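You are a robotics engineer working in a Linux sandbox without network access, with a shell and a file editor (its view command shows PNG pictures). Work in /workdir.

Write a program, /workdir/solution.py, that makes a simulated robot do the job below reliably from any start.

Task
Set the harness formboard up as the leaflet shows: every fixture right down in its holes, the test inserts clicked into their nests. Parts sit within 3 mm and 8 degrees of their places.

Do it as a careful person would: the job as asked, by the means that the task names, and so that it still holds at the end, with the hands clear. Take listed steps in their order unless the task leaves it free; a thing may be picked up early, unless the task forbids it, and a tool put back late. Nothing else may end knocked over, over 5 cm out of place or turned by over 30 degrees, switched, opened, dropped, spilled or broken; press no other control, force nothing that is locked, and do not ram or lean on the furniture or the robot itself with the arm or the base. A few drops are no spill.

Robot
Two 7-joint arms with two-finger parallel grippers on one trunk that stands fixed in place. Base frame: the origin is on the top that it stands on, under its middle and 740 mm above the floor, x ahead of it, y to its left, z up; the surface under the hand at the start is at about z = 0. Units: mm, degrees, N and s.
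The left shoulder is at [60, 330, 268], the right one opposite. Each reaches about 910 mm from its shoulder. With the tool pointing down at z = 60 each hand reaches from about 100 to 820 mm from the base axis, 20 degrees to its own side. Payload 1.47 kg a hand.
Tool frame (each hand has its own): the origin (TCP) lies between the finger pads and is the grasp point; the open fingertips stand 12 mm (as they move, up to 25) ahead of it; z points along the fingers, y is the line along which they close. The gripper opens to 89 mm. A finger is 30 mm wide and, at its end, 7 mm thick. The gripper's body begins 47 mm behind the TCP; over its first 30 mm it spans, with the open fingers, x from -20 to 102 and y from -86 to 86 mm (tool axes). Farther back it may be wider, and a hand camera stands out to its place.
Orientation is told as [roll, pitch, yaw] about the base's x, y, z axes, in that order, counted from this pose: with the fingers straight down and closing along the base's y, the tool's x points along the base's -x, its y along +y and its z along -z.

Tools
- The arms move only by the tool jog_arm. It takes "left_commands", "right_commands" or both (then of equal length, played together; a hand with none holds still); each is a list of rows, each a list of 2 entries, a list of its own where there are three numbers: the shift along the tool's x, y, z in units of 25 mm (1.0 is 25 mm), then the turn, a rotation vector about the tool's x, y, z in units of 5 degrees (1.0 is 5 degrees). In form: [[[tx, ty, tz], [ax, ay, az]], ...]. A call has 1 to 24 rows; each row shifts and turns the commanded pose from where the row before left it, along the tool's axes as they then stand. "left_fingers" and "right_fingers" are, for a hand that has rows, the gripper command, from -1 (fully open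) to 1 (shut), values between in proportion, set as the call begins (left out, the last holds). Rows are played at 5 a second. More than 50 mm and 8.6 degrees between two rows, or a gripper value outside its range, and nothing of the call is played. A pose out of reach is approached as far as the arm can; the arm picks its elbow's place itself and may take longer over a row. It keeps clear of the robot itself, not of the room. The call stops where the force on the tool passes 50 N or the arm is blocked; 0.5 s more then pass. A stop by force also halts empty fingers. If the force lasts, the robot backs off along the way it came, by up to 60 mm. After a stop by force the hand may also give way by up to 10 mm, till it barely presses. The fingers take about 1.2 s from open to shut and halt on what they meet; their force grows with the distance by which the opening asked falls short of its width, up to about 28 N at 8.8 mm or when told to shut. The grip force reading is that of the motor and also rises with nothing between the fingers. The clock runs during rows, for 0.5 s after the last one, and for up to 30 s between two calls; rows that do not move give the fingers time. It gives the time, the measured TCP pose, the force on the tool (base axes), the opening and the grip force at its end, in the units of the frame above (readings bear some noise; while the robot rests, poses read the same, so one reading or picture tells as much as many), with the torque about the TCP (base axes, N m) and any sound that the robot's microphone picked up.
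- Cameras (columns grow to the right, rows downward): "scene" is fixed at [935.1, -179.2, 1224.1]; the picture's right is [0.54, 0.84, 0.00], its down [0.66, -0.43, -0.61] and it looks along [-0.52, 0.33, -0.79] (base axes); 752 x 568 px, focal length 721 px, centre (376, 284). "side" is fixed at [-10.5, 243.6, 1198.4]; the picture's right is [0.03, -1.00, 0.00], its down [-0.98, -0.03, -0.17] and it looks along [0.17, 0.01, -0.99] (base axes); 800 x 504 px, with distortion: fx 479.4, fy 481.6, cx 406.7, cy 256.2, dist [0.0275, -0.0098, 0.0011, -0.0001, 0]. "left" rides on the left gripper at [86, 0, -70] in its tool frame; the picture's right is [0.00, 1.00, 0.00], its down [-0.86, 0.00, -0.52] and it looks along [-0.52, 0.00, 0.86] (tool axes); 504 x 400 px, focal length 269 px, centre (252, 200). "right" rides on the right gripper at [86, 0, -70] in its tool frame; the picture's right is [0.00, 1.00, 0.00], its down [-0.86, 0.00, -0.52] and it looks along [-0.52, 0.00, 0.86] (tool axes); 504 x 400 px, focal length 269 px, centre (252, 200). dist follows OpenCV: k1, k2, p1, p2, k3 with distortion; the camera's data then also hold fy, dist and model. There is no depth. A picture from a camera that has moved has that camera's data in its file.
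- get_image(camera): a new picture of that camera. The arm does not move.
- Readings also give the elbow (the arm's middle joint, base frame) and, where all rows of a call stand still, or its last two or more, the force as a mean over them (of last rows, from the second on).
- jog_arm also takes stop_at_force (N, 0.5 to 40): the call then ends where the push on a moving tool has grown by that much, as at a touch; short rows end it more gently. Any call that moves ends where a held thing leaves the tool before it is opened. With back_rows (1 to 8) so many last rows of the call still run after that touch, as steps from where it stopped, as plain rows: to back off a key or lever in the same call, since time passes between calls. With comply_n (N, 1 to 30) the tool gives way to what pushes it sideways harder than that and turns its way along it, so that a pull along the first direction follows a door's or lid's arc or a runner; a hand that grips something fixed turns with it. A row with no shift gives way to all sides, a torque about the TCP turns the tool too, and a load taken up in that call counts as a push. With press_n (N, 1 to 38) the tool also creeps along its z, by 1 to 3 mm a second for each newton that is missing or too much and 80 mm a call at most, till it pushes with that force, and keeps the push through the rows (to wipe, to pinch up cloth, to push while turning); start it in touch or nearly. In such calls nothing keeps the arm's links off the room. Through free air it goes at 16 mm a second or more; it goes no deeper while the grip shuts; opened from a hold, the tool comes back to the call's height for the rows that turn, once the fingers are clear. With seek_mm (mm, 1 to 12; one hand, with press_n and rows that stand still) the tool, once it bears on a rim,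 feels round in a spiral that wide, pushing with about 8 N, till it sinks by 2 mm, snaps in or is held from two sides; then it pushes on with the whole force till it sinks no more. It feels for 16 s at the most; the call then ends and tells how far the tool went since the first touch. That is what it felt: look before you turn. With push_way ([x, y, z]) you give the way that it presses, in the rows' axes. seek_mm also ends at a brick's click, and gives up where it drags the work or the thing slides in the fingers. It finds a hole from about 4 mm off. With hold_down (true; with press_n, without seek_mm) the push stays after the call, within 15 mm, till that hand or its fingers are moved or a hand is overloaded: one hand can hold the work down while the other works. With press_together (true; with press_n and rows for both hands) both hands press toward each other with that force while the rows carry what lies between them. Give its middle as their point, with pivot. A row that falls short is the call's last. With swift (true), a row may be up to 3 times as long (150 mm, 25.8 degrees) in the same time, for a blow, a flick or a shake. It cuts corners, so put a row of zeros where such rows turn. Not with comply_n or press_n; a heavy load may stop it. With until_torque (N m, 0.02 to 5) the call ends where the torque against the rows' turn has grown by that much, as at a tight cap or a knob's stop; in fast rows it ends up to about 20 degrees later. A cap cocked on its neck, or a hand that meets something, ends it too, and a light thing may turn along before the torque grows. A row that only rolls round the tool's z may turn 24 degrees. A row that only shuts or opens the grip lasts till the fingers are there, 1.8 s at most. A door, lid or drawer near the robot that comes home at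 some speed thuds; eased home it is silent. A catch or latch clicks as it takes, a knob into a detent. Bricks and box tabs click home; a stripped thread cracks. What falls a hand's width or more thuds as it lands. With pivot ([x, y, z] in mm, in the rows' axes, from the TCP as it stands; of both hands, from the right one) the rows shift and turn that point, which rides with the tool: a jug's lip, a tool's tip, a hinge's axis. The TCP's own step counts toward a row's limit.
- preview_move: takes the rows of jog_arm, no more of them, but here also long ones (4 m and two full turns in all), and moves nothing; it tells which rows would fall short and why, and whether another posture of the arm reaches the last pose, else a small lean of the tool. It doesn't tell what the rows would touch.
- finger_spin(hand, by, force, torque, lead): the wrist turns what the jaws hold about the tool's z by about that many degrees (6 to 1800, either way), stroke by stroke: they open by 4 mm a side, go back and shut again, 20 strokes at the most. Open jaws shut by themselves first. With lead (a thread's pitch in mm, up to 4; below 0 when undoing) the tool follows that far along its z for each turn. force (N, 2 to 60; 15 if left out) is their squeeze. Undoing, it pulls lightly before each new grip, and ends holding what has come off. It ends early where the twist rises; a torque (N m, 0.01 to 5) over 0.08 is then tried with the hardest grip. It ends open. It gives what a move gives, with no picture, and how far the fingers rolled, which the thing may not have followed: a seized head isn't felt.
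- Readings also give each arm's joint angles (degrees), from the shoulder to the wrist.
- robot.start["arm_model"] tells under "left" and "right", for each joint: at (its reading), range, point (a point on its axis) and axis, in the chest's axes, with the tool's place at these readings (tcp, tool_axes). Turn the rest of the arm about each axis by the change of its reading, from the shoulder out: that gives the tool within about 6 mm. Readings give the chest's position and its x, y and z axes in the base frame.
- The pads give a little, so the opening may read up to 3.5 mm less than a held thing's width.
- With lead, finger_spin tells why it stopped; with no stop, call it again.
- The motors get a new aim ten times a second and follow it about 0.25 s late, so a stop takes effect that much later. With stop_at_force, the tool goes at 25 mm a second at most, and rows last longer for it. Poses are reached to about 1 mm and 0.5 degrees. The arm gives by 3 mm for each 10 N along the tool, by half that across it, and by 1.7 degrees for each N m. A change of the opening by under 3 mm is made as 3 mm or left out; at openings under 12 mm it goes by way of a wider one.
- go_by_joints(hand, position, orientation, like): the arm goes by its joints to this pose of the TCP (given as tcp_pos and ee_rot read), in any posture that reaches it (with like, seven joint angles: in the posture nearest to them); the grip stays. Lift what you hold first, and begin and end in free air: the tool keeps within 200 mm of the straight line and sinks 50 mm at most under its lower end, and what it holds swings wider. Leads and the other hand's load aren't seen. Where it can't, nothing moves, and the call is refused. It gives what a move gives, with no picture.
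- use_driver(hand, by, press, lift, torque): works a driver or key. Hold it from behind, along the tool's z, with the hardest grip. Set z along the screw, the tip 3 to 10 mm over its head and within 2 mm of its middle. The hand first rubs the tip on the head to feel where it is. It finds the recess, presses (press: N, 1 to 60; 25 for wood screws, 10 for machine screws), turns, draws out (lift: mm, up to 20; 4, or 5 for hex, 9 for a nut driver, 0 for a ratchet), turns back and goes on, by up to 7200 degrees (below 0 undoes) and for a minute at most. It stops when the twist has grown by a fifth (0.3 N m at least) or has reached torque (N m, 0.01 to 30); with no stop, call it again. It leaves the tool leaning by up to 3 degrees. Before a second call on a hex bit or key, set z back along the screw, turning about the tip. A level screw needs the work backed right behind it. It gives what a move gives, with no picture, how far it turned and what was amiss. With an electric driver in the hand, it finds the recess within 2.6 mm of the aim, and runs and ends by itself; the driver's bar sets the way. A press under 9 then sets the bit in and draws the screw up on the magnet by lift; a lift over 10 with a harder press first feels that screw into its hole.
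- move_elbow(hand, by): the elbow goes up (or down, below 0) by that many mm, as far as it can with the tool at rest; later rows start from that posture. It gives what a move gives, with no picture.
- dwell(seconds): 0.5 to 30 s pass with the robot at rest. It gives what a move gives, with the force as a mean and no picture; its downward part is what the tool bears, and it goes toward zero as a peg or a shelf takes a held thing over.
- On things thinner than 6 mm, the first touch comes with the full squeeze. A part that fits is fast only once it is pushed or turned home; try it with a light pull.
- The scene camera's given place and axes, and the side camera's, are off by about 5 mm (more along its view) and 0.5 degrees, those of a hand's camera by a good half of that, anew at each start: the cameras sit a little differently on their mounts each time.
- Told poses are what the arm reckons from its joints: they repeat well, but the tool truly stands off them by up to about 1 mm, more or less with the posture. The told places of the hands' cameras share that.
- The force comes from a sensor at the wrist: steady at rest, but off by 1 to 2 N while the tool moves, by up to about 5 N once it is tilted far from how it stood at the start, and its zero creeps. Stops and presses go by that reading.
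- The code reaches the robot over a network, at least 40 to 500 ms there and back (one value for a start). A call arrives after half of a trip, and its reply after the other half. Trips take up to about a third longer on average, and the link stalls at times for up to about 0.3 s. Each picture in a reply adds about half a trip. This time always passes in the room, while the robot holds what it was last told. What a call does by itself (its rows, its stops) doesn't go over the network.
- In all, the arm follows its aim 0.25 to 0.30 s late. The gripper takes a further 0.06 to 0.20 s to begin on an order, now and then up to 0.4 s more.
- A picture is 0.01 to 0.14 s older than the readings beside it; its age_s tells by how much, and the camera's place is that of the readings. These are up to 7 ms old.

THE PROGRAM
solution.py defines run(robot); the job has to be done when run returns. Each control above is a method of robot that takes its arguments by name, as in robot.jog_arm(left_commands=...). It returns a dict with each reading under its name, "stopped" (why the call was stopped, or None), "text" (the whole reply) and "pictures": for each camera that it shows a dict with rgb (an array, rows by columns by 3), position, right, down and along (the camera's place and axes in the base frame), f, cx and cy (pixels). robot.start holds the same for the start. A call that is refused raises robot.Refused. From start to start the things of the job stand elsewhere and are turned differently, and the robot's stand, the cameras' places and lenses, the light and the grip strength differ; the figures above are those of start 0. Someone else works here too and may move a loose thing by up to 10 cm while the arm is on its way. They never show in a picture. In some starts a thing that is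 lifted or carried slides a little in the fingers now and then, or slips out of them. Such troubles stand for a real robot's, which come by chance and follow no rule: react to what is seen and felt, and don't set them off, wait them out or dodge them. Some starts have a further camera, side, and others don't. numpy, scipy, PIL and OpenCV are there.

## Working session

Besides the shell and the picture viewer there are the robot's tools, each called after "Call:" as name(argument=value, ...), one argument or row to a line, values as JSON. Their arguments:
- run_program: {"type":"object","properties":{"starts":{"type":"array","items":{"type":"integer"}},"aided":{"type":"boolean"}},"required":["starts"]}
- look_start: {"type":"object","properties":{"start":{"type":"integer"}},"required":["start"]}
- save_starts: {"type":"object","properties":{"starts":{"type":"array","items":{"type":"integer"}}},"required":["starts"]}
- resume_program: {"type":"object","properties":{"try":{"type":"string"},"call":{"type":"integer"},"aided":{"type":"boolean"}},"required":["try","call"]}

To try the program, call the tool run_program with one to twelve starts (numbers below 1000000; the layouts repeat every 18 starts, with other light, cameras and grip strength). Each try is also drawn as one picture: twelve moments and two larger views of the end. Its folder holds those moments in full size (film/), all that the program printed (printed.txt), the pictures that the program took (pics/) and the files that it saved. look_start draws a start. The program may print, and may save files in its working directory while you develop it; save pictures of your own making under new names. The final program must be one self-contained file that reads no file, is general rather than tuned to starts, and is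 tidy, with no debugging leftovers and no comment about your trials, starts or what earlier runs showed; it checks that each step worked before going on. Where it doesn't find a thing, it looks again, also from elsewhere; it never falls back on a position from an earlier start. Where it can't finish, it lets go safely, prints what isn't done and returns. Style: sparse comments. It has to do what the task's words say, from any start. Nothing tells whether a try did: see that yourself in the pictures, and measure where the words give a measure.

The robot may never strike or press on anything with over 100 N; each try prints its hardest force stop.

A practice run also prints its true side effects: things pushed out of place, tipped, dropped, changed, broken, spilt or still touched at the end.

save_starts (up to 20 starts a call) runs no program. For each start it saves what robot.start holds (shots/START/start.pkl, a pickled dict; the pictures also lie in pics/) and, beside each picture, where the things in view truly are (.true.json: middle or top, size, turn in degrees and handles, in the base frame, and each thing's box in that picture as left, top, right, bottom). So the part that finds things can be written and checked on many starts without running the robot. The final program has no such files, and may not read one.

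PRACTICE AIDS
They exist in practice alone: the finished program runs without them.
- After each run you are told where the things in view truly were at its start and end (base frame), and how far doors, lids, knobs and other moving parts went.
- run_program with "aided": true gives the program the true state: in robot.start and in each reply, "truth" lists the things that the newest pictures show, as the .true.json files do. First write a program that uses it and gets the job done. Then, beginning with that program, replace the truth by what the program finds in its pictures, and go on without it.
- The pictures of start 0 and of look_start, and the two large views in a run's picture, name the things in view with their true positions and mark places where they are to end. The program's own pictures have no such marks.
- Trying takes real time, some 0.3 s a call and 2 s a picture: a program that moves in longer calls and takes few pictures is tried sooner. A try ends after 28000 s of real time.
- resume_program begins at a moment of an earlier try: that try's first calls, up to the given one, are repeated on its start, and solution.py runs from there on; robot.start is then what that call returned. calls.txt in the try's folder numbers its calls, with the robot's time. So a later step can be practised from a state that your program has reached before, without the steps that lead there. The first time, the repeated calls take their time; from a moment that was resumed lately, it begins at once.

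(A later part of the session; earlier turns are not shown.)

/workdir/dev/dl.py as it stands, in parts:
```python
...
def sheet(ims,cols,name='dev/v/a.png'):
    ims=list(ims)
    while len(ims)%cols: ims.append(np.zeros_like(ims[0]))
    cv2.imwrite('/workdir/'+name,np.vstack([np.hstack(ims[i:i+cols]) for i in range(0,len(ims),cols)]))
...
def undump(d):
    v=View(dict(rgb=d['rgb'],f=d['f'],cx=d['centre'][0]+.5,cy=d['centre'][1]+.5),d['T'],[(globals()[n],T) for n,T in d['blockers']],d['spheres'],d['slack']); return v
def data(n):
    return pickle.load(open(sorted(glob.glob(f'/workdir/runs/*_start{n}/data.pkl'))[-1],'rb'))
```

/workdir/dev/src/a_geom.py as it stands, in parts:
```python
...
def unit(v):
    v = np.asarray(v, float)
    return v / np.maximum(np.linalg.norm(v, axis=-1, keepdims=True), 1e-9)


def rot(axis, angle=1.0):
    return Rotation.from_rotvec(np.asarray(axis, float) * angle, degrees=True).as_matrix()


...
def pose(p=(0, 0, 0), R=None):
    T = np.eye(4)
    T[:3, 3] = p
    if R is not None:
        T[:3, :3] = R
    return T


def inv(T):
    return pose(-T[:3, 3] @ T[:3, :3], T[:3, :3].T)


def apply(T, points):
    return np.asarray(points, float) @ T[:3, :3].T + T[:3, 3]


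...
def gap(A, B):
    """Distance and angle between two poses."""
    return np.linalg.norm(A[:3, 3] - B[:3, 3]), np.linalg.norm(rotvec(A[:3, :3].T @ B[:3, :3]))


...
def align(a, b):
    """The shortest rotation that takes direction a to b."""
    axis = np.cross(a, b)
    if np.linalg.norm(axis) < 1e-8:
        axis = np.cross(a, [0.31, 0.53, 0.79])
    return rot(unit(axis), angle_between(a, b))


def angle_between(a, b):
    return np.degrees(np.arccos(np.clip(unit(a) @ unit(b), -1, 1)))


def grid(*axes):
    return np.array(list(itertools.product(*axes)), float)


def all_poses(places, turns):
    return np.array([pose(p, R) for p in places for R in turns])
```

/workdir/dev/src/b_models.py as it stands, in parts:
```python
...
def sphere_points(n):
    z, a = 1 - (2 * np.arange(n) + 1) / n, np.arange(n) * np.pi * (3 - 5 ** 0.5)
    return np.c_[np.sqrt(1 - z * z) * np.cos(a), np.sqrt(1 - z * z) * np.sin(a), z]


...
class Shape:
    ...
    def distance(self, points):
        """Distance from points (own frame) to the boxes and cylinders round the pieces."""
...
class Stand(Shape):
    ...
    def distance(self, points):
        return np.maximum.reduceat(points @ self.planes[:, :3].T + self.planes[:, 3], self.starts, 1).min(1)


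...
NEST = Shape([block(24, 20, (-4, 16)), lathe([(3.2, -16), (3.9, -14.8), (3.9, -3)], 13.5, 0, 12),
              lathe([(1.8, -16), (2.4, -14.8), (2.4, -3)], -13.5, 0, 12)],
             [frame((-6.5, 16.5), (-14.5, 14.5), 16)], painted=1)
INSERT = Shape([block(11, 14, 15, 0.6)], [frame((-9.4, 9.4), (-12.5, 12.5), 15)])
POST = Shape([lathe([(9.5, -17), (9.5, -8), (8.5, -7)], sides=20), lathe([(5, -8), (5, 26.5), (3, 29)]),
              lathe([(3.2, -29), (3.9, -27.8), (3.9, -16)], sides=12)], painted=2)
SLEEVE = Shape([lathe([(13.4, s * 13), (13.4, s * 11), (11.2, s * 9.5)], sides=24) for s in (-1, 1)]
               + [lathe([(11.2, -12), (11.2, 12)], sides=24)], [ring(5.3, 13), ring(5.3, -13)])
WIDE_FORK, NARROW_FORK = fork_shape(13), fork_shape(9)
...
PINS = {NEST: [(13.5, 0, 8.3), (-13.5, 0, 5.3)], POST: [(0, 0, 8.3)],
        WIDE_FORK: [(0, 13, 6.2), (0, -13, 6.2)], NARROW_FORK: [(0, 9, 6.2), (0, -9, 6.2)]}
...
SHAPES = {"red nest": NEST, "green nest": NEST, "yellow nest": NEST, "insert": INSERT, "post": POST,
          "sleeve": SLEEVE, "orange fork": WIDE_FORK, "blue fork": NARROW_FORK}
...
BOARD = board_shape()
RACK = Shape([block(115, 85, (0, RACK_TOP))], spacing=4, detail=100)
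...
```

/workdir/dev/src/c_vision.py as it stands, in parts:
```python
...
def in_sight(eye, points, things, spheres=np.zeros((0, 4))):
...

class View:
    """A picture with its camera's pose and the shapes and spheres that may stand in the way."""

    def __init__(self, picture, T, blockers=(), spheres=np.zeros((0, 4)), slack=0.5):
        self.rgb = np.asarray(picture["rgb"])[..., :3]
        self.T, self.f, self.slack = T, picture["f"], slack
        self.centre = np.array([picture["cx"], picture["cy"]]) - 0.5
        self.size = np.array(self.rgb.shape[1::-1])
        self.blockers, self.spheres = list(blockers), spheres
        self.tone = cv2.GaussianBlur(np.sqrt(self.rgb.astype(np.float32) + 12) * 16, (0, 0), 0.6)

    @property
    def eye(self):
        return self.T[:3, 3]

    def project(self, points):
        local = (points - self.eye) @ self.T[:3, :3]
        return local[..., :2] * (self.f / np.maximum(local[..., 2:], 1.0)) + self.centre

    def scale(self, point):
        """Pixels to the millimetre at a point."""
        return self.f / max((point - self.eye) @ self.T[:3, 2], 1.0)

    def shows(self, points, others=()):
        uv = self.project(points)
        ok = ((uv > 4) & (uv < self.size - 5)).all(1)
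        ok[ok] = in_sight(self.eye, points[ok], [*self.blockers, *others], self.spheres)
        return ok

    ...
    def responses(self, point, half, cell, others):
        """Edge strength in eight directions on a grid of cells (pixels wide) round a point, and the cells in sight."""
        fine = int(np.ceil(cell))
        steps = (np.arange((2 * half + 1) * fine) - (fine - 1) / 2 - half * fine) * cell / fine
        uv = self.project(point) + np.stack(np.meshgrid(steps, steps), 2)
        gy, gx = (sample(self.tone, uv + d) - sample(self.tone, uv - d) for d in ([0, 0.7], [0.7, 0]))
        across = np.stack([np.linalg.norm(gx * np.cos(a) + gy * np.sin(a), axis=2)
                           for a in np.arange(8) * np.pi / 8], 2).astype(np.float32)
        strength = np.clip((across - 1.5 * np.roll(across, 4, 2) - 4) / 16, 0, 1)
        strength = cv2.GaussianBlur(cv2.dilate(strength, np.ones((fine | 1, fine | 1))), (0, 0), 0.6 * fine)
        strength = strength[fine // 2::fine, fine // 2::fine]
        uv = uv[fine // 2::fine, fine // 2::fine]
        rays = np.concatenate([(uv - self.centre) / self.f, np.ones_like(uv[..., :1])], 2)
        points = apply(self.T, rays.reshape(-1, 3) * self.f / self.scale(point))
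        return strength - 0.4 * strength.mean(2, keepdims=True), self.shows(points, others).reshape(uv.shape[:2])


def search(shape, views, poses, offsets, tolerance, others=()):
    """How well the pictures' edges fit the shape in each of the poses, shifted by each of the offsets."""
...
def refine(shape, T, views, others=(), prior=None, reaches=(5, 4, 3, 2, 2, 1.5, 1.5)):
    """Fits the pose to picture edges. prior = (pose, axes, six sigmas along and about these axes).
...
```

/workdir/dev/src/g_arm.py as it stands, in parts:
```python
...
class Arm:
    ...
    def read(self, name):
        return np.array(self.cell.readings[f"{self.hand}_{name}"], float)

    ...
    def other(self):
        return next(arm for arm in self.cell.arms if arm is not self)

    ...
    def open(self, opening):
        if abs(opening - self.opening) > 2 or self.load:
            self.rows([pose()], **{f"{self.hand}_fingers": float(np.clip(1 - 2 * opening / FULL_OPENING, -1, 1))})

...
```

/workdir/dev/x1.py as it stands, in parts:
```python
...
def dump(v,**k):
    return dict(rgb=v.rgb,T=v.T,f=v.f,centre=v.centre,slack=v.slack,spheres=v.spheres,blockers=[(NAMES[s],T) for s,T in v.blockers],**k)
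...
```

View /workdir/dev/v/a.png

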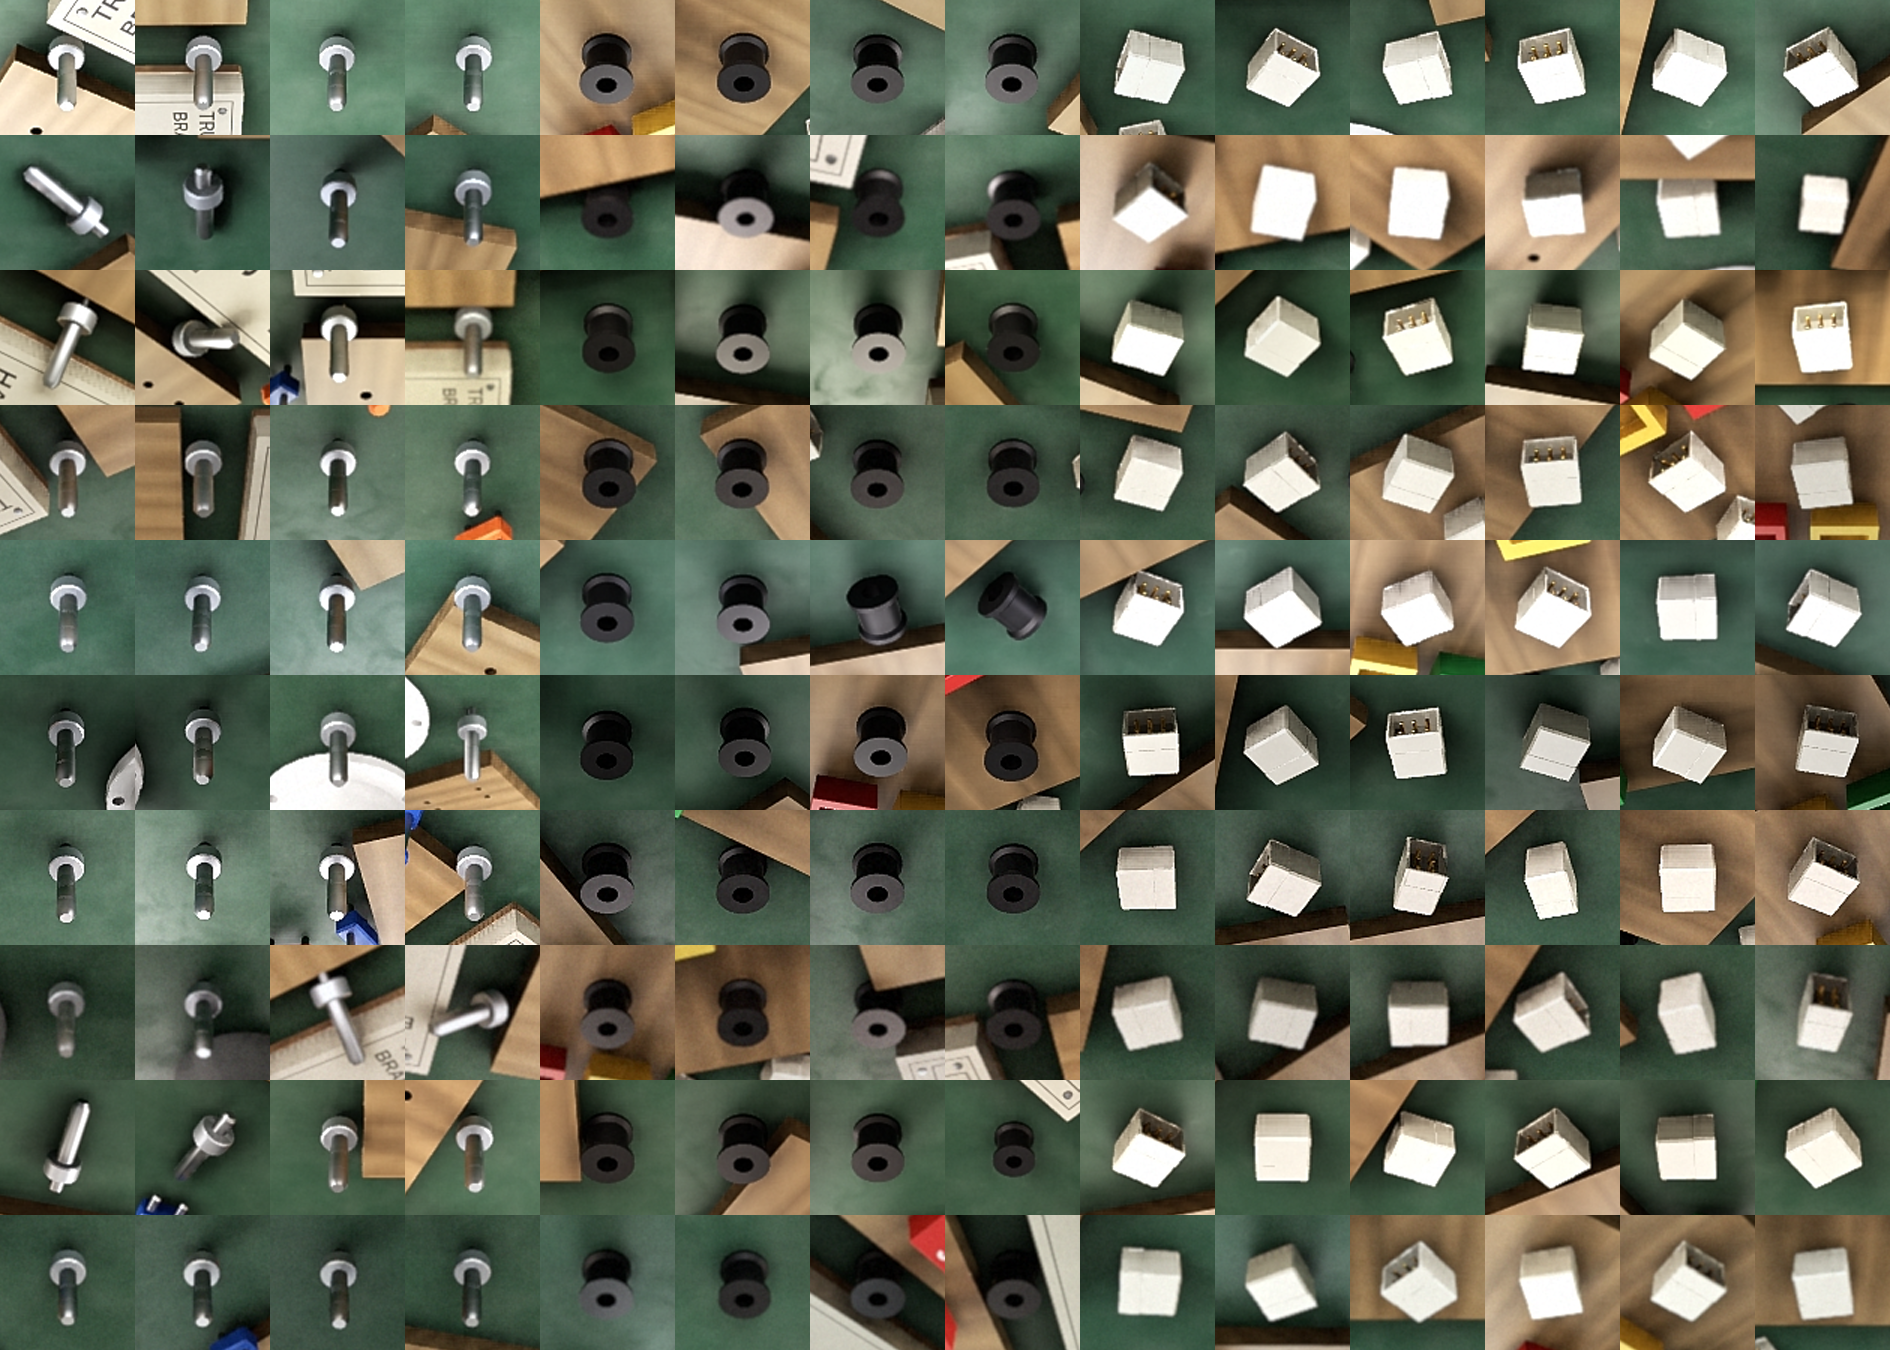

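```bash
cd /workdir && cat > dev/src/f_parts.py <<'E'


# ---------------------------------------------------------------- finding the parts

RESTING = {NEST: [Z], INSERT: [X, Y, Z], POST: [Z], SLEEVE: [Z, X], WIDE_FORK: [Z, X], NARROW_FORK: [Z, X]}


def spins(shape):
    """The turns about its own z after which a shape looks different."""
    return np.arange(0, {NEST: 360, POST: 1, SLEEVE: 1}.get(shape, 180), 15)


def orientations(shape):
    """Orientations to try: first those that lie square on a level top, then all others."""
    square = [rot(Z, yaw) @ align(up, Z) for up in RESTING[shape]
              for yaw in (range(0, 360, 8) if up is not Z else np.arange(0, spins(shape)[-1] + 8, 8))]
    axes = sphere_points(200 if len(spins(shape)) > 1 else 500)
    axes = axes[axes[:, 2] > 0] if shape in (INSERT, SLEEVE) else axes
    return np.array(square + [align(Z, axis) @ rot(Z, spin) for axis in axes for spin in spins(shape)]), len(square)


ORIENTATIONS = {shape: orientations(shape) for shape in RESTING}


def guesses(shape, views, centre, span, things, count=10):
    """Unlike poses near the centre in which the shape fits the pictures' edges best."""
    turns, square = ORIENTATIONS[shape]
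    steps = np.arange(-span, span + 1, 2.0)
    offsets = grid(steps, steps, steps)
    scores = search(shape, views, all_poses([centre], turns), offsets, 2, things)
    lowest = centre[2] + (turns[:, 2] @ shape.vertices.T).min(1)
    scores[lowest[:, None] + offsets[:, 2] < -3] = -1
    best, scores = scores.argmax(1), scores.max(1)
    scores[:square] += 0.04
    found = []
    for k in np.argsort(-scores)[:150]:
        T = pose(centre + offsets[best[k]], turns[k])
        if len(found) < count and all(np.linalg.norm(T[:3, 3] - U[:3, 3]) > 5 or gap(T, U)[1] > 25 for U in found):
            found.append(T)
    return found
E
cat >> dev/dl.py <<'E'
def kind_of(t):
    n=t['name']; return next(k for k in SHAPES if all(w in n for w in k.split()))
def furn(d): return [(BOARD,d['board']),*((RACK,d['board']@pose([0,y,0])) for y in (-360,360))]
STARTS=(0,1,2,4,5,7,9,10,13,16)
E
cat > /tmp/t5.py <<'E'
exec(open('/workdir/dev/dl.py').read())
rng=np.random.default_rng(0); out={}
for n in STARTS:
    d=data(n); t0=time.time(); res=[]
    for t,vs in d['close']:
        vs=[undump(v) for v in vs]; sh=SHAPES[kind_of(t)]
        gs=guesses(sh,vs,np.array(t['centre'])+rng.normal(0,2,3),10,furn(d))
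        fits=[refine(sh,T,vs,furn(d)) for T in gs]; k=int(np.argmax([f for _,f in fits])); T,f=fits[k]
        e=T[:3,3]-t['centre']; tilt=angle_between(T[:3,2],Z); res.append((kind_of(t),T,f,e))
        if np.linalg.norm(e)>1.8 or f<.6 or min(abs(tilt-t['tilt']),abs(180-tilt-t['tilt']))>4: print(n,kind_of(t),t['centre'],t['tilt'],'err',e,'tilt',round(tilt),round(f,2),k)
    out[n]=res; print(n,'time',round(time.time()-t0),'mean err',np.median([r[3] for r in res],0),np.median([np.linalg.norm(r[3]) for r in res]).round(2))
pickle.dump(out,open('/tmp/fits.pkl','wb'))
E
python /tmp/t5.py
```

```text
0 time 7 mean err [ 0.38 -0.08  0.14] 0.91
1 sleeve [317.0, -367.0, 13.0] 0 err [-0.62 -0.75  0.59] tilt 0 0.47 0
1 insert [188.0, -294.0, 11.0] 90 err [ 0.74 -0.17  2.24] tilt 90 0.79 0
1 red nest [350.0, -225.0, 20.0] 0 err [-0.88 -0.71 -1.44] tilt 1 0.73 0
1 sleeve [459.0, -159.0, 13.0] 0 err [-0.17  0.01  0.7 ] tilt 0 0.52 0
1 post [163.0, 547.0, 9.0] 98 err [-0.67 -0.49  0.44] tilt 97 0.59 0
1 time 6 mean err [-0.21  0.02  0.32] 0.76
2 insert [258.0, -392.0, 11.0] 90 err [0.92 0.27 1.57] tilt 90 0.88 0
2 insert [408.0, -390.0, 11.0] 90 err [0.74 0.92 1.77] tilt 89 0.81 8
2 sleeve [472.0, -183.0, 13.0] 0 err [ 0.11 -0.23  0.2 ] tilt 2 0.59 0
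2 blue fork [459.0, 424.0, 32.0] 0 err [-0.39  0.6  -0.44] tilt 0 0.54 0
2 blue fork [569.0, 438.0, 32.0] 0 err [ 0.38 -0.27 -0.69] tilt 0 0.56 0
2 orange fork [406.0, 566.0, 32.0] 0 err [ 0.03  0.54 -0.66] tilt 1 0.58 0
2 blue fork [397.0, 620.0, 32.0] 0 err [-0.14  0.2  -0.62] tilt 1 0.52 0
2 time 6 mean err [0.09 0.41 0.12] 0.86
4 time 6 mean err [0.21 0.02 0.21] 0.61
5 time 5 mean err [0.17 0.08 0.24] 0.62
7 sleeve [291.0, -446.0, 29.0] 0 err [-0.77 -0.87  1.45] tilt 1 0.75 0
7 blue fork [532.0, 247.0, 32.0] 0 err [ 0.18 -1.59 -1.22] tilt 0 0.76 0
7 time 6 mean err [-0.66 -0.44 -0.31] 1.33
9 sleeve [157.0, -468.0, 13.0] 0 err [ 0.71 -0.6   1.64] tilt 2 0.76 0
9 time 6 mean err [ 0.33 -0.34 -0.19] 0.84
10 insert [278.0, -728.0, 11.0] 90 err [0.4  0.11 2.07] tilt 89 0.8 0
10 sleeve [394.0, -512.0, 13.0] 0 err [ 0.39 -0.8   1.39] tilt 1 0.57 0
10 post [5.0, -95.0, 29.0] 0 err [0.23 0.75 1.11] tilt 1 0.49 0
10 post [343.0, 6.0, 21.0] 50 err [0.2  0.48 0.78] tilt 50 0.59 0
10 time 6 mean err [0.24 0.37 0.79] 1.03
13 post [245.0, 264.0, 29.0] 0 err [-0.28 -0.09  0.63] tilt 1 0.57 0
13 blue fork [389.0, 303.0, 8.0] 90 err [-0.82  0.71 -0.17] tilt 90 0.59 0
13 time 6 mean err [-0.07  0.13  0.3 ] 0.71
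16 insert [258.0, -399.0, 11.0] 90 err [1.36 0.12 1.91] tilt 88 0.81 4
16 sleeve [349.0, -160.0, 13.0] 0 err [-0.47 -0.17  0.95] tilt 2 0.5 1
16 blue fork [156.0, 195.0, 32.0] 0 err [0.76 0.51 0.39] tilt 0 0.6 1
16 time 6 mean err [0.21 0.44 0.73] 1.04
```

```bash
cd /workdir && cat > /tmp/t6.py <<'E'
exec(open('/workdir/dev/dl.py').read())
import matplotlib; matplotlib.use('Agg'); import matplotlib.pyplot as plt
E
python /tmp/t6.py 2>&1 | tail -1; cat > /tmp/t6.py <<'E'
exec(open('/workdir/dev/dl.py').read())
fits=pickle.load(open('/tmp/fits.pkl','rb')); rng=np.random.default_rng(0)
def sil(view,pieces,T):
    m=np.zeros(view.rgb.shape[:2],np.uint8)
    for p in pieces: cv2.fillConvexPoly(m,cv2.convexHull(np.rint(view.project(apply(T,p))*16).astype(np.int32)),1,shift=4)
    return m
px={k:[] for k in list(SHAPES)+['table','wood','board']}
for n in STARTS:
    d=data(n)
    for (t,vs),(k,T,f,e) in zip(d['close'],fits[n]):
        if 'nest' in k:
            dy=(np.degrees(np.arctan2(T[1,0],T[0,0]))-t['yaw']+180)%360-180
            if abs(dy)>3: print(n,k,'yaw err',dy)
    for v in d['survey']+[v for t,vs in d['close'] for v in vs]:
        v=undump(v); rgb=cv2.GaussianBlur(v.rgb,(0,0),.8); allm=np.zeros(v.rgb.shape[:2],np.uint8); F=furn(d)
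        for k,T,f,e in fits[n]:
            if (T[:3,3]-v.eye)@v.T[:3,2]<60: continue
            allm|=sil(v,SHAPES[k].pieces,T)
            if v.shows(apply(T,SHAPES[k].vertices[::3]),F).mean()>.85 and np.linalg.norm(T[:3,3]-v.eye)<480:
                m=cv2.erode(sil(v,SHAPES[k].painted,T),np.ones((3,3),np.uint8)); p=rgb[m>0]
                if len(p): px[k].append(p[rng.integers(len(p),size=40)])
        allm=cv2.dilate(allm,np.ones((9,9),np.uint8))
        for name,lo,hi,z,Ts in (('table',(-50,-650),(650,650),0,[pose([0,d['board'][1,3],0])]),('wood',(-108,-78),(108,78),16.5,[F[1][1],F[2][1]]),('board',(-108,-230),(108,230),28.8,[F[0][1]])):
            for T in Ts:
                P=apply(T,np.c_[rng.uniform(lo,hi,(150,2)),np.full(150,z)]); P=P[np.linalg.norm(P-v.eye,axis=1)<480]
                if name=='table': P=P[np.min([s.distance(apply(inv(U),P)) for s,U in F+v.blockers]+[np.full(len(P),99)],0)>6]
                P=P[v.shows(P,F)]; uv=v.project(P).astype(int); uv=uv[allm[uv[:,1],uv[:,0]]==0]; px[name].append(rgb[uv[:,1],uv[:,0]])
px={k:np.vstack(v) for k,v in px.items()}; pickle.dump(px,open('/tmp/px.pkl','wb'))
ims=[]
for k,p in px.items():
    p=p[rng.integers(len(p),size=6000)]; hsv=cv2.cvtColor(p[None].astype(np.float32)/255,cv2.COLOR_RGB2HSV)[0]
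    a=np.full((200,360,3),128,np.uint8); b=np.full((200,360,3),128,np.uint8)
    for c,(h,s,v) in zip(p,hsv):
        a[int(199-s*199),int((h+30)%360)]=c[::-1]; b[int(199-s*199),int(v*359)]=c[::-1]
    im=np.vstack([a,b]); im[200]=0; im[:,0]=0
    for x in range(30,360,60): im[195:200,x]=0
    for y in range(0,400,40): im[y,:6]=0
    cv2.putText(im,k,(220,16),0,.55,(0,0,0),2); ims.append(im)
    print(k,len(p),'H',np.percentile((hsv[:,0]+30)%360-30,(2,10,50,90,98)).round(),'S',np.percentile(hsv[:,1],(2,10,25,50,75,90,98)),'V',np.percentile(hsv[:,2],(2,10,25,50,75,90,98)))
sheet(ims,4)
E
python /tmp/t6.py
```

```text
ModuleNotFoundError: No module named 'matplotlib'Traceback (most recent call last):
  File "/tmp/t6.py", line 28, in <module>
    px={k:np.vstack(v) for k,v in px.items()}; pickle.dump(px,open('/tmp/px.pkl','wb'))
          ~~~~~~~~~^^^
    return _nx.concatenate(arrs, 0, dtype=dtype, casting=casting)
           ~~~~~~~~~~~~~~~^^^^^^^^^^^^^^^^^^^^^^^^^^^^^^^^^^^^^^^
ValueError: need at least one array to concatenate
```

View /workdir/dev/v/a.png

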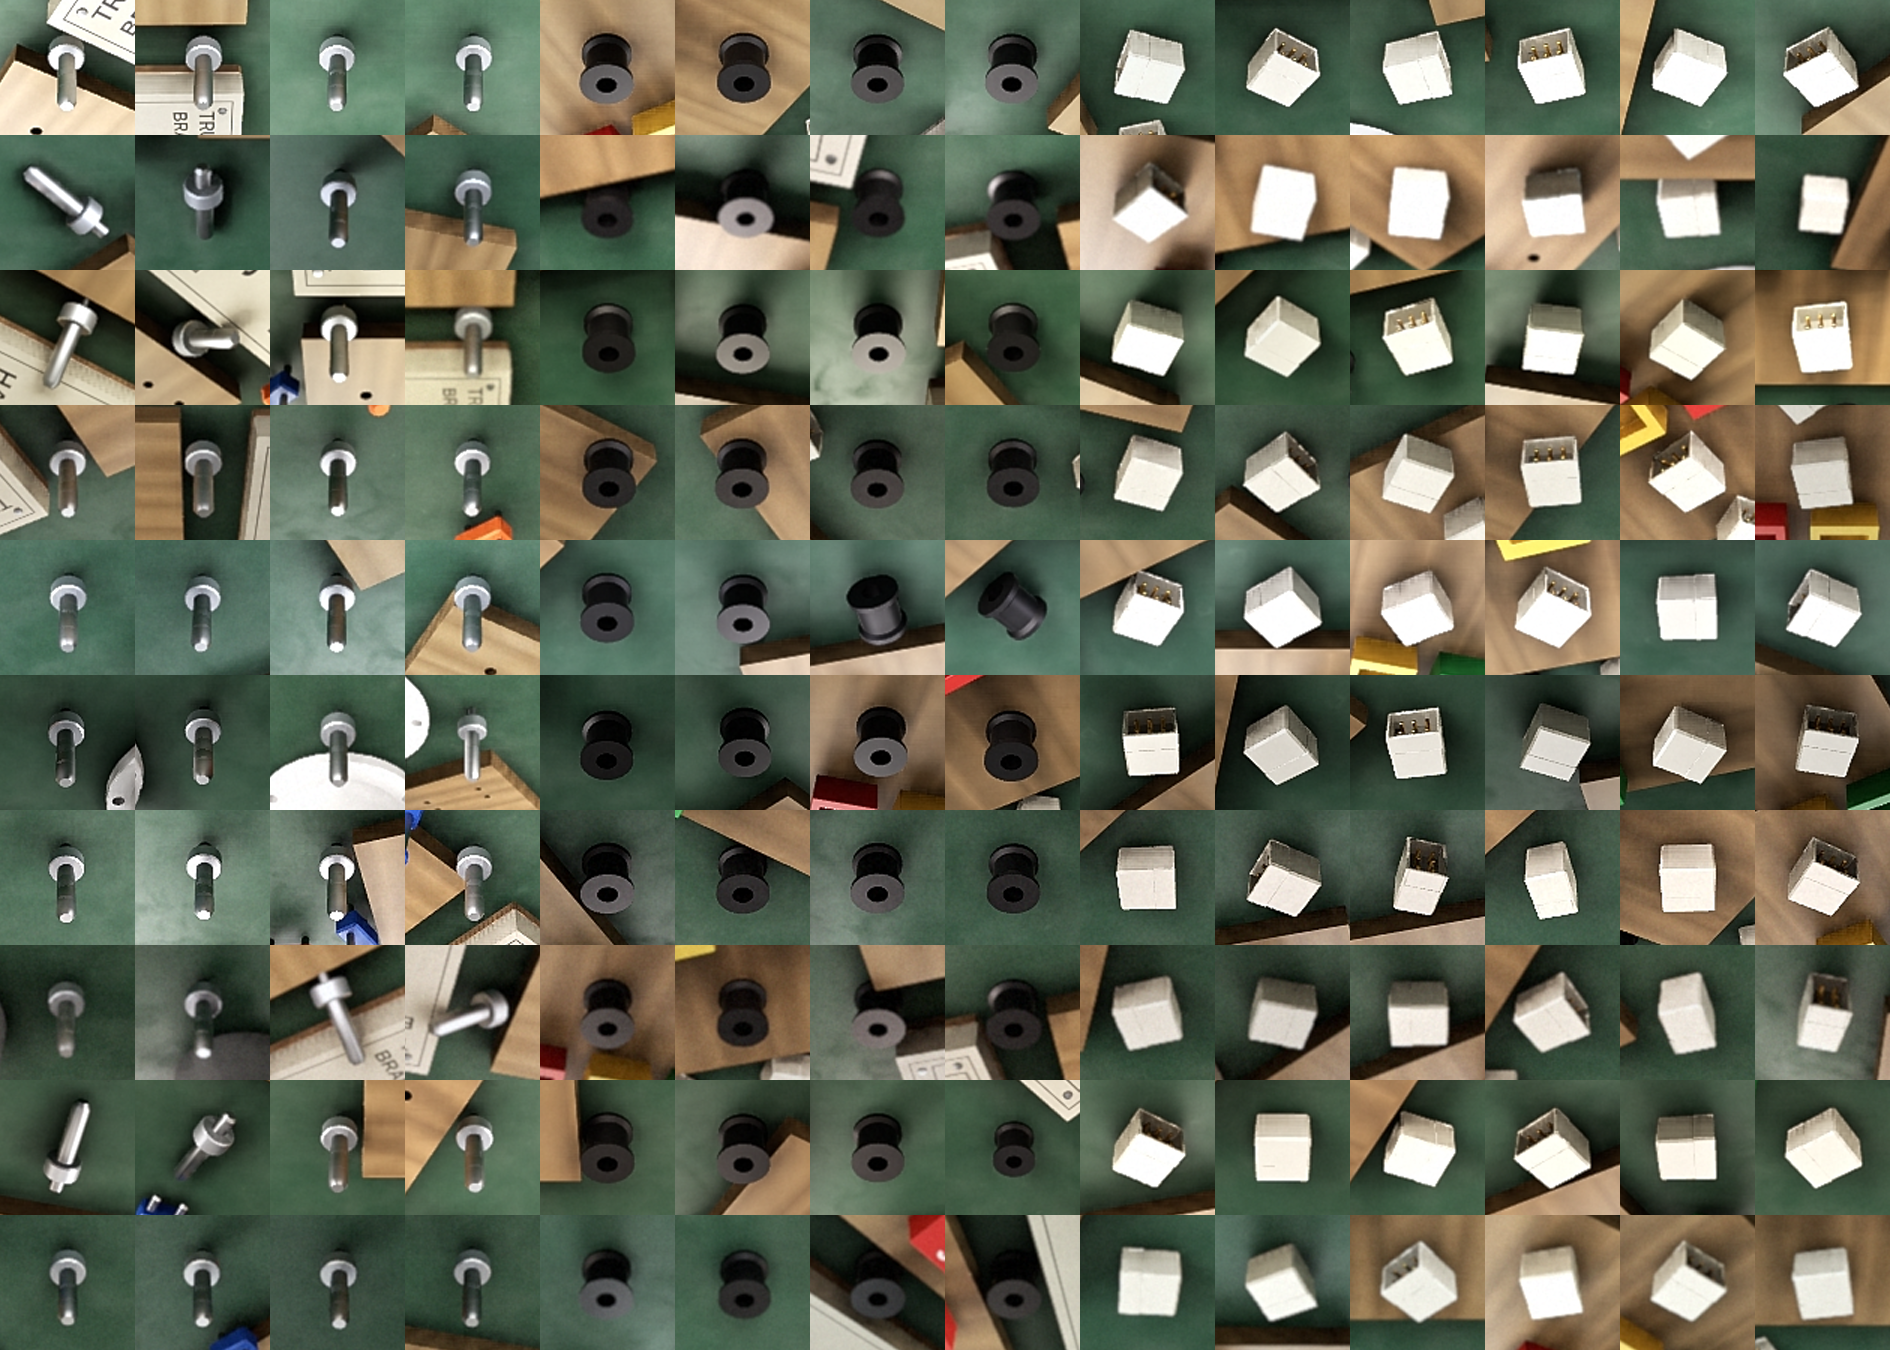

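```bash
cd /workdir && sed -i 's/SHAPES\[k\].vertices\[::3\]),F).mean()>.85/np.vstack(SHAPES[k].painted)*.8),F).mean()>.8/' /tmp/t6.py && python /tmp/t6.py
```

```text
red nest 6000 H [ 0.  1.  2.  6. 30.] S [0.12 0.42 0.65 0.77 0.9  0.95 0.97] V [0.18 0.26 0.38 0.72 0.86 0.95 1.  ]
green nest 6000 H [ 89. 120. 129. 134. 137.] S [0.09 0.35 0.48 0.57 0.68 0.78 0.89] V [0.13 0.2  0.3  0.58 0.75 0.86 0.95]
yellow nest 6000 H [27. 33. 42. 54. 60.] S [0.13 0.41 0.56 0.69 0.83 0.89 0.94] V [0.25 0.36 0.5  0.71 0.94 0.99 1.  ]
insert 6000 H [  0.   0.  40.  60. 180.] S [0.   0.   0.03 0.07 0.14 0.23 0.42] V [0.23 0.49 0.71 0.91 0.99 1.   1.  ]
post 6000 H [  0.  24. 100. 220. 300.] S [0.   0.01 0.03 0.07 0.13 0.21 0.32] V [0.16 0.24 0.35 0.5  0.69 0.85 0.98]
sleeve 6000 H [-24.   0.  26. 210. 300.] S [0.   0.03 0.06 0.11 0.21 0.37 0.57] V [0.01 0.02 0.05 0.13 0.22 0.35 0.58]
orange fork 6000 H [12. 16. 21. 30. 40.] S [0.2  0.43 0.57 0.68 0.77 0.85 0.93] V [0.24 0.45 0.63 0.83 0.94 0.98 1.  ]
blue fork 6000 H [202. 216. 222. 225. 232.] S [0.16 0.39 0.56 0.68 0.76 0.84 0.91] V [0.17 0.31 0.47 0.65 0.8  0.9  0.98]
table 6000 H [ 80. 110. 132. 146. 151.] S [0.06 0.14 0.2  0.25 0.29 0.32 0.37] V [0.18 0.28 0.34 0.4  0.48 0.58 0.76]
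wood 6000 H [27. 29. 33. 36. 38.] S [0.13 0.24 0.35 0.42 0.47 0.5  0.54] V [0.35 0.53 0.62 0.69 0.77 0.85 0.95]
board 6000 H [ 0. 32. 41. 56. 69.] S [0.   0.03 0.06 0.1  0.13 0.16 0.2 ] V [0.43 0.74 0.81 0.86 0.93 0.99 1.  ]
```

View /workdir/dev/v/a.png

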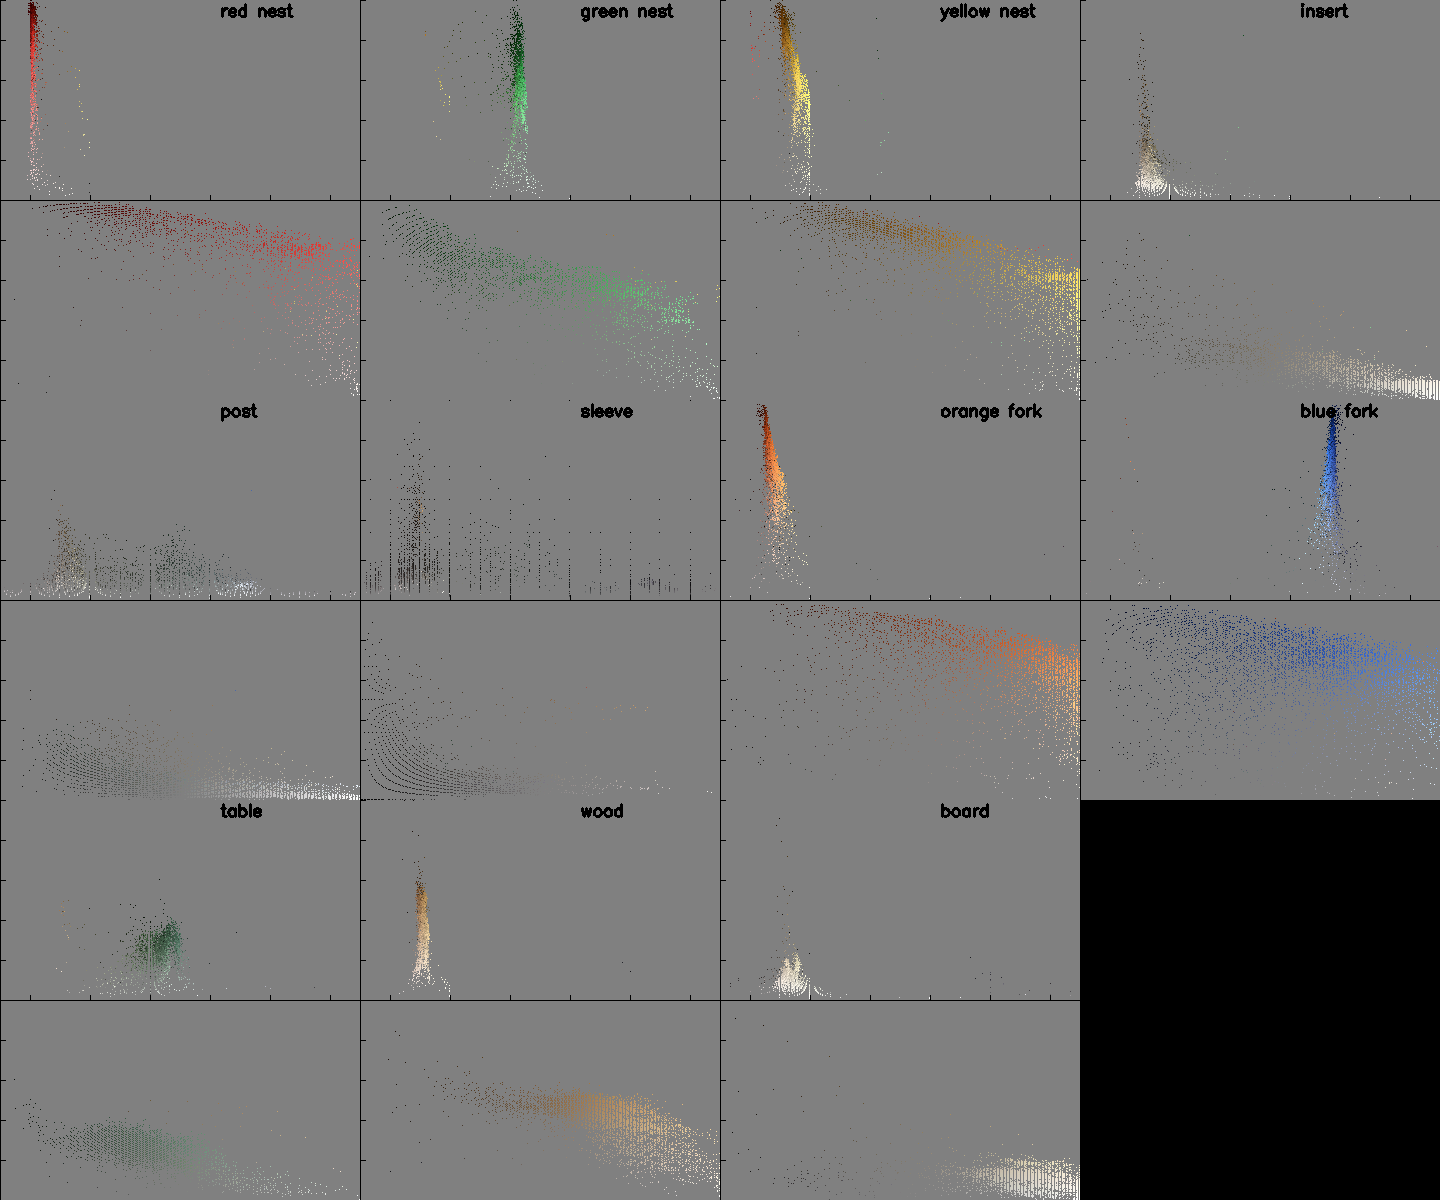

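```bash
cd /workdir && python - <<'E'
p='dev/src/c_vision.py'; s=open(p).read()
s=s.replace('''class View:
''','''# Ranges of hue, of richness (saturation, raised for bright pixels), of saturation and of brightness.
PAINTS = {"red nest": [(-14, 9), (0.62, 2), (0, 2), (0.15, 2)], "green nest": [(110, 146), (0.58, 2), (0, 2), (0.12, 2)],
          "yellow nest": [(33, 66), (0.76, 2), (0, 2), (0.2, 2)], "orange fork": [(9, 30), (0.8, 2), (0, 2), (0.3, 2)],
          "blue fork": [(200, 250), (0.55, 2), (0.3, 2), (0.15, 2)], "insert": [(-99, 400), (0, 2), (-1, 0.17), (0.5, 2)],
          "post": [(-99, 400), (0, 2), (-1, 0.12), (0.27, 2)], "sleeve": [(-99, 400), (-1, 2), (-1, 2), (-1, 0.2)]}
PALE = ("insert", "post")


class View:
''')
s=s.replace('''    @property
    def eye(self):''','''    def paint(self, kind):
        """Where the picture has the colour of a kind of part."""
        h, s, v = cv2.split(cv2.cvtColor(cv2.GaussianBlur(self.rgb, (0, 0), 0.8) / np.float32(255), cv2.COLOR_RGB2HSV))
        channels = ((h + 30) % 360 - 30, s + 0.3 * v, s, v)
        return np.all([(c > low) & (c < high) for c, (low, high) in zip(channels, PAINTS[kind])], 0).astype(np.float32)

    def cover(self, pieces, T):
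        """Where the picture would show convex pieces."""
        mask = np.zeros(self.rgb.shape[:2], np.uint8)
        for piece in pieces:
            corners = np.rint(np.clip(self.project(apply(T, piece)), -2000, 2000) * 16).astype(np.int32)
            cv2.fillConvexPoly(mask, cv2.convexHull(corners), 1, shift=4)
        return mask

    @property
    def eye(self):''')
open(p,'w').write(s)
E
cat >> dev/src/f_parts.py <<'E'


def paint_share(kind, T, views, things):
    """How much of the part's painted faces has its colour in the pictures."""
    shape, hit, total = SHAPES[kind], 0.0, 20.0
    for view in views:
        rows, columns = np.nonzero(cv2.erode(view.cover(shape.painted, T), np.ones((2, 2), np.uint8)))
        ok = view.shows(view.lift(np.c_[columns, rows], T[:3, 3] + unit(view.eye - T[:3, 3]) * 10), things)
        hit, total = hit + view.paint(kind)[rows[ok], columns[ok]].sum(), total + ok.sum()
    return hit / total


def footing(shape, T, things):
    """How far the part hovers over what could bear it; below zero it would cut into that."""
    body = apply(T, np.vstack(shape.painted if T[2, 2] > 0.99 else shape.pieces))
    lowest = min(body[:, 2].min(), *(other.distance(apply(inv(U), body)).min() for other, U in things))
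    return lowest if lowest < 0 else max(0, lowest - 12 * (shape in PINS and T[2, 2] > 0.99))


def fit_part(kind, views, centre, span, things):
    """The likeliest pose of a part near the centre, and how well it fits (about 0.4 to 1 for a true one)."""
    shape, fits = SHAPES[kind], []
    for T in guesses(shape, views, centre, span, things):
        T, support = refine(shape, T, views, things)
        odd = np.clip((abs(footing(shape, T, things)) - 3) / 15, 0, 0.5)
        fits.append((T, support * min(1, 0.4 + 1.5 * paint_share(kind, T, views, things)) - odd))
    return max(fits, key=lambda fit: fit[1])


class Chart:
    """A map of the bench from above that gathers where the pictures show each kind's colour."""
    CELL = 4.0

    def __init__(self, centre, span, things):
        axes = [np.arange(c - s, c + s + 1, self.CELL) for c, s in zip(centre, span)]
        self.size, self.things = tuple(map(len, axes)), things
        self.points = grid(*axes, [0])
        for shape, T in things:
            if shape in (BOARD, RACK):
                self.points[(np.abs(apply(inv(T), self.points))[:, :2] < shape.high[:2]).all(1), 2] = shape.high[2]
        self.points[:, 2] += 15
        self.seen = np.zeros(len(self.points))
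        self.votes = {kind: np.zeros((2, len(self.points))) for kind in SHAPES}

    def add(self, view):
        index = np.flatnonzero(view.shows(self.points, self.things))
        ray = self.points[index] - view.eye
        behind = self.points[index] + ray * 13 / np.abs(ray[:, 2:])
        free = view.shows(behind, [thing for thing in self.things if thing[0] not in (BOARD, RACK)])
        index, ray, behind = index[free], ray[free], behind[free]
        weight = np.minimum(1, 330 / np.linalg.norm(ray, axis=1)) ** 3
        dark = in_sight(view.eye, behind + ray * 5 / np.abs(ray[:, 2:]), [t for t in self.things if t[0] is BOARD])
        columns, rows = np.rint(view.project(self.points[index])).astype(int).T
        self.seen[index] += weight
        for kind, votes in self.votes.items():
            share = weight * (dark if kind in PALE else 1)
            votes[:, index] += [share * view.paint(kind)[rows, columns], share]

    def peaks(self, kind):
        """Places, likeliest first, where the kind's colour stands out in a patch of its size."""
        hit, total = self.votes[kind].reshape(2, *self.size)
        size = {NEST: 11, INSERT: 8, SLEEVE: 7}.get(SHAPES[kind], 5) / self.CELL
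        share = hit / (total + 0.08)
        score = ndimage.gaussian_filter(share, size) - ndimage.gaussian_filter(share, 2.2 * size)
        index = np.flatnonzero((score == ndimage.maximum_filter(score, 9)) & (score > 0.04))
        index = index[np.argsort(-score.ravel()[index])]
        return list(zip(self.points[index], score.ravel()[index]))
E
python - <<'E'
p='/workdir/dev/src/c_vision.py'; s=open(p).read()
s=s.replace('''    def scale(self, point):''','''    def lift(self, uv, point):
        """The points that the pixels show at the depth of a point."""
        rays = np.c_[(uv - self.centre) / self.f, np.ones(len(uv))]
        return apply(self.T, rays * self.f / self.scale(point))

    def scale(self, point):''')
s=s.replace('''        rays = np.concatenate([(uv - self.centre) / self.f, np.ones_like(uv[..., :1])], 2)
        points = apply(self.T, rays.reshape(-1, 3) * self.f / self.scale(point))
        return strength - 0.4 * strength.mean(2, keepdims=True), self.shows(points, others).reshape(uv.shape[:2])''','''        visible = self.shows(self.lift(uv.reshape(-1, 2), point), others).reshape(uv.shape[:2])
        return strength - 0.4 * strength.mean(2, keepdims=True), visible''')
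s=s.replace('''        h, s, v = cv2.split(cv2.cvtColor(cv2.GaussianBlur(self.rgb, (0, 0), 0.8) / np.float32(255), cv2.COLOR_RGB2HSV))
        channels = ((h + 30) % 360 - 30, s + 0.3 * v, s, v)
        return np.all([(c > low) & (c < high) for c, (low, high) in zip(channels, PAINTS[kind])], 0).astype(np.float32)
''','''        if kind not in self.paints:
            smooth = cv2.GaussianBlur(self.rgb, (0, 0), 0.8) / np.float32(255)
            h, s, v = cv2.split(cv2.cvtColor(smooth, cv2.COLOR_RGB2HSV))
            channels = ((h + 30) % 360 - 30, s + 0.3 * v, s, v)
            self.paints[kind] = np.all([(c > low) & (c < high) for c, (low, high) in zip(channels, PAINTS[kind])], 0)
        return self.paints[kind]
''').replace("self.blockers, self.spheres = list(blockers), spheres","self.blockers, self.spheres, self.paints = list(blockers), spheres, {}")
open(p,'w').write(s)
E
cat > /tmp/t7.py <<'E'
exec(open('/workdir/dev/dl.py').read())
for n in STARTS:
    d=data(n); t0=time.time(); F=furn(d)
    ch=Chart([330,d['board'][1,3]],(390,700),F); vs=[undump(v) for v in d['survey']]
    for v in vs: ch.add(v)
    print(n,round(time.time()-t0,1),end=' ')
    for k in SHAPES:
        tr=[np.array(t['centre']) for t in d['truth'] if 'leaf' not in t['name'] and kind_of(t)==k]; pk=ch.peaks(k); hit=set(); s=''
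        for p,sc in pk:
            ds=[np.linalg.norm((p-t)[:2]) for t in tr]; j=int(np.argmin(ds))
            if len(hit)==len(tr): s+='|%d'%(sc*100); break
            if ds[j]<22: hit.add(j); s+=' *%d(%d)'%(sc*100,ds[j])
            else: s+=' %d'%(sc*100)
        print(k[:3]+':'+s[:60],*(['MISS',tr[j],ch.seen[np.argmin(np.linalg.norm(ch.points-tr[j],axis=1))].round(1)] for j in range(len(tr)) if j not in hit),end='; ')
    print()
E
python /tmp/t7.py
```

```text
0 0.8 red: *42(6); gre: *36(4)|33; yel: *38(6)|8; ins: *46(1) *46(4) *45(3)|38; pos: *42(1) *34(1)|34; sle: *37(1) 32 30 29 *27(15)|23; ora: *34(9) *32(12) *28(11)|21; blu: *36(7) *35(7) *35(5) *34(6)|26; 
1 0.7 red: *41(7); gre: *32(19)|12; yel: *20(16)|18; ins: 45 *44(3) *42(2) *37(4)|32; pos: *38(13) *37(4)|35; sle: 38 37 37 36 35 35 34 34 33 32 32 32 32 31 30 30 30 *30(21) ; ora: *37(13) *32(9)|16; blu: *40(13) *37(7) *36(8) *31(5)|20; 
2 0.7 red: *44(6); gre: 38 *38(13)|30; yel: *31(18); ins: *46(4) *44(1) *39(8)|38; pos: 35 34 33 32 31 31 30 *30(4) 28 27 *27(12)|26; sle: 38 38 35 35 35 34 34 34 34 33 33 33 31 *31(0) 31 *30(2)|30; ora: *36(10) *36(11)|35; blu: *38(3) *38(1) *37(6) *36(6)|7; 
4 0.6 red: *43(6); gre: *41(6)|34; yel: *43(5); ins: *46(3) *45(3) *44(3)|35; pos: *38(2) *37(5)|34; sle: *44(1) 37 *36(2)|34; ora: *41(7) *37(17)|37; blu: *37(9) *35(8) *34(7) *32(10)|29; 
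5 0.6 red: *43(6); gre: *43(7)|34; yel: *45(1); ins: *45(1) *44(4) *42(2)|41; pos: *39(2) 37 *36(3)|32; sle: *43(15) 32 31 30 29 28 27 25 *25(9)|23; ora: *38(10) *36(14) *36(11)|35; blu: *35(8) *35(8) *33(9) 31 30 9 8 ['MISS', array([ 49., -77.,  32.]), np.float64(1.0)]; 
7 0.7 red: *43(8); gre: *42(7)|34; yel: *40(5); ins: *46(3) *45(3) *45(1)|34; pos: *47(2) 36 31 31 *31(2)|30; sle: *44(1) *37(7)|35; ora: *38(14) *38(9) *14(5)|14; blu: *38(6) *35(8) *34(6) 27 25 24 23 22 20 20 *16(5)|9; 
9 0.7 red: *44(2); gre: *43(6)|35; yel: *40(1)|4; ins: *47(2) *44(1) *43(2)|37; pos: *43(1) *39(4)|37; sle: *40(1) 37 34 *32(4)|32; ora: *40(7) *39(8)|39; blu: *34(7) *33(7) *33(8) *31(9)|10; 
10 0.6 red: *43(6); gre: *42(6)|33; yel: *38(13); ins: *45(2) *45(2) *41(3)|39; pos: *38(12) *33(3)|32; sle: *45(2) 37 36 36 34 33 33 32 32 31 31 31 31 31 31 31 30 30 3; ora: *33(4) *17(6)|11; blu: *35(8) *34(8) *34(10) *34(5)|18; 
13 0.7 red: *43(7); gre: *40(8)|32; yel: *37(14); ins: *46(2) *46(1) *44(3)|35; pos: *40(14) 38 33 32 32 31 31 31 31 31 31 *30(4)|29; sle: *39(2) *39(1)|37; ora: *37(11) *35(12) *35(9)|12; blu: *40(12) *34(7) *34(4) *31(12)|20; 
16 0.7 red: *43(6); gre: *42(7)|31; yel: *41(2); ins: *45(2) *44(2) *37(6)|33; pos: *39(3) 35 *35(3)|31; sle: *42(2) 36 35 34 34 34 34 32 32 32 31 31 31 30 30 30 30 29 2 ['MISS', array([ 349., -160.,   13.]), np.float64(1.6)]; ora: *34(9) *34(11) *34(11)|33; blu: *39(7) *38(16) *35(9) *35(9)|25; 
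```

```bash
cd /workdir && cat > /tmp/t8.py <<'E'
exec(open('/workdir/dev/dl.py').read())
ims=[]
for n in (1,2,5,10,13,16):
    d=data(n); F=furn(d)
    ch=Chart([330,d['board'][1,3]],(390,700),F); vs=[undump(v) for v in d['survey']]
    for v in vs: ch.add(v)
    sh={k:(v[0]/(v[1]+.08)).reshape(ch.size) for k,v in ch.votes.items()}
    im=np.zeros((*ch.size,3))+np.minimum(ch.seen.reshape(ch.size),1)[...,None]*70
    for k,c in (('sleeve',(0,0,185)),('post',(185,185,185)),('green nest',(0,185,0)),('blue fork',(185,40,0)),('orange fork',(0,120,185))): im+=sh[k][...,None]*c
    im=cv2.resize(np.clip(im,0,255).astype(np.uint8),None,fx=2,fy=2,interpolation=0)
    for t in d['truth']: cv2.circle(im,(int((t['centre'][1]-ch.points[0,1])/2),int((t['centre'][0]-ch.points[0,0])/2)),13,(0,255,255),1)
    ims.append(im)
sheet(ims,2)
E
python /tmp/t8.py
```

```text
(no output)
```

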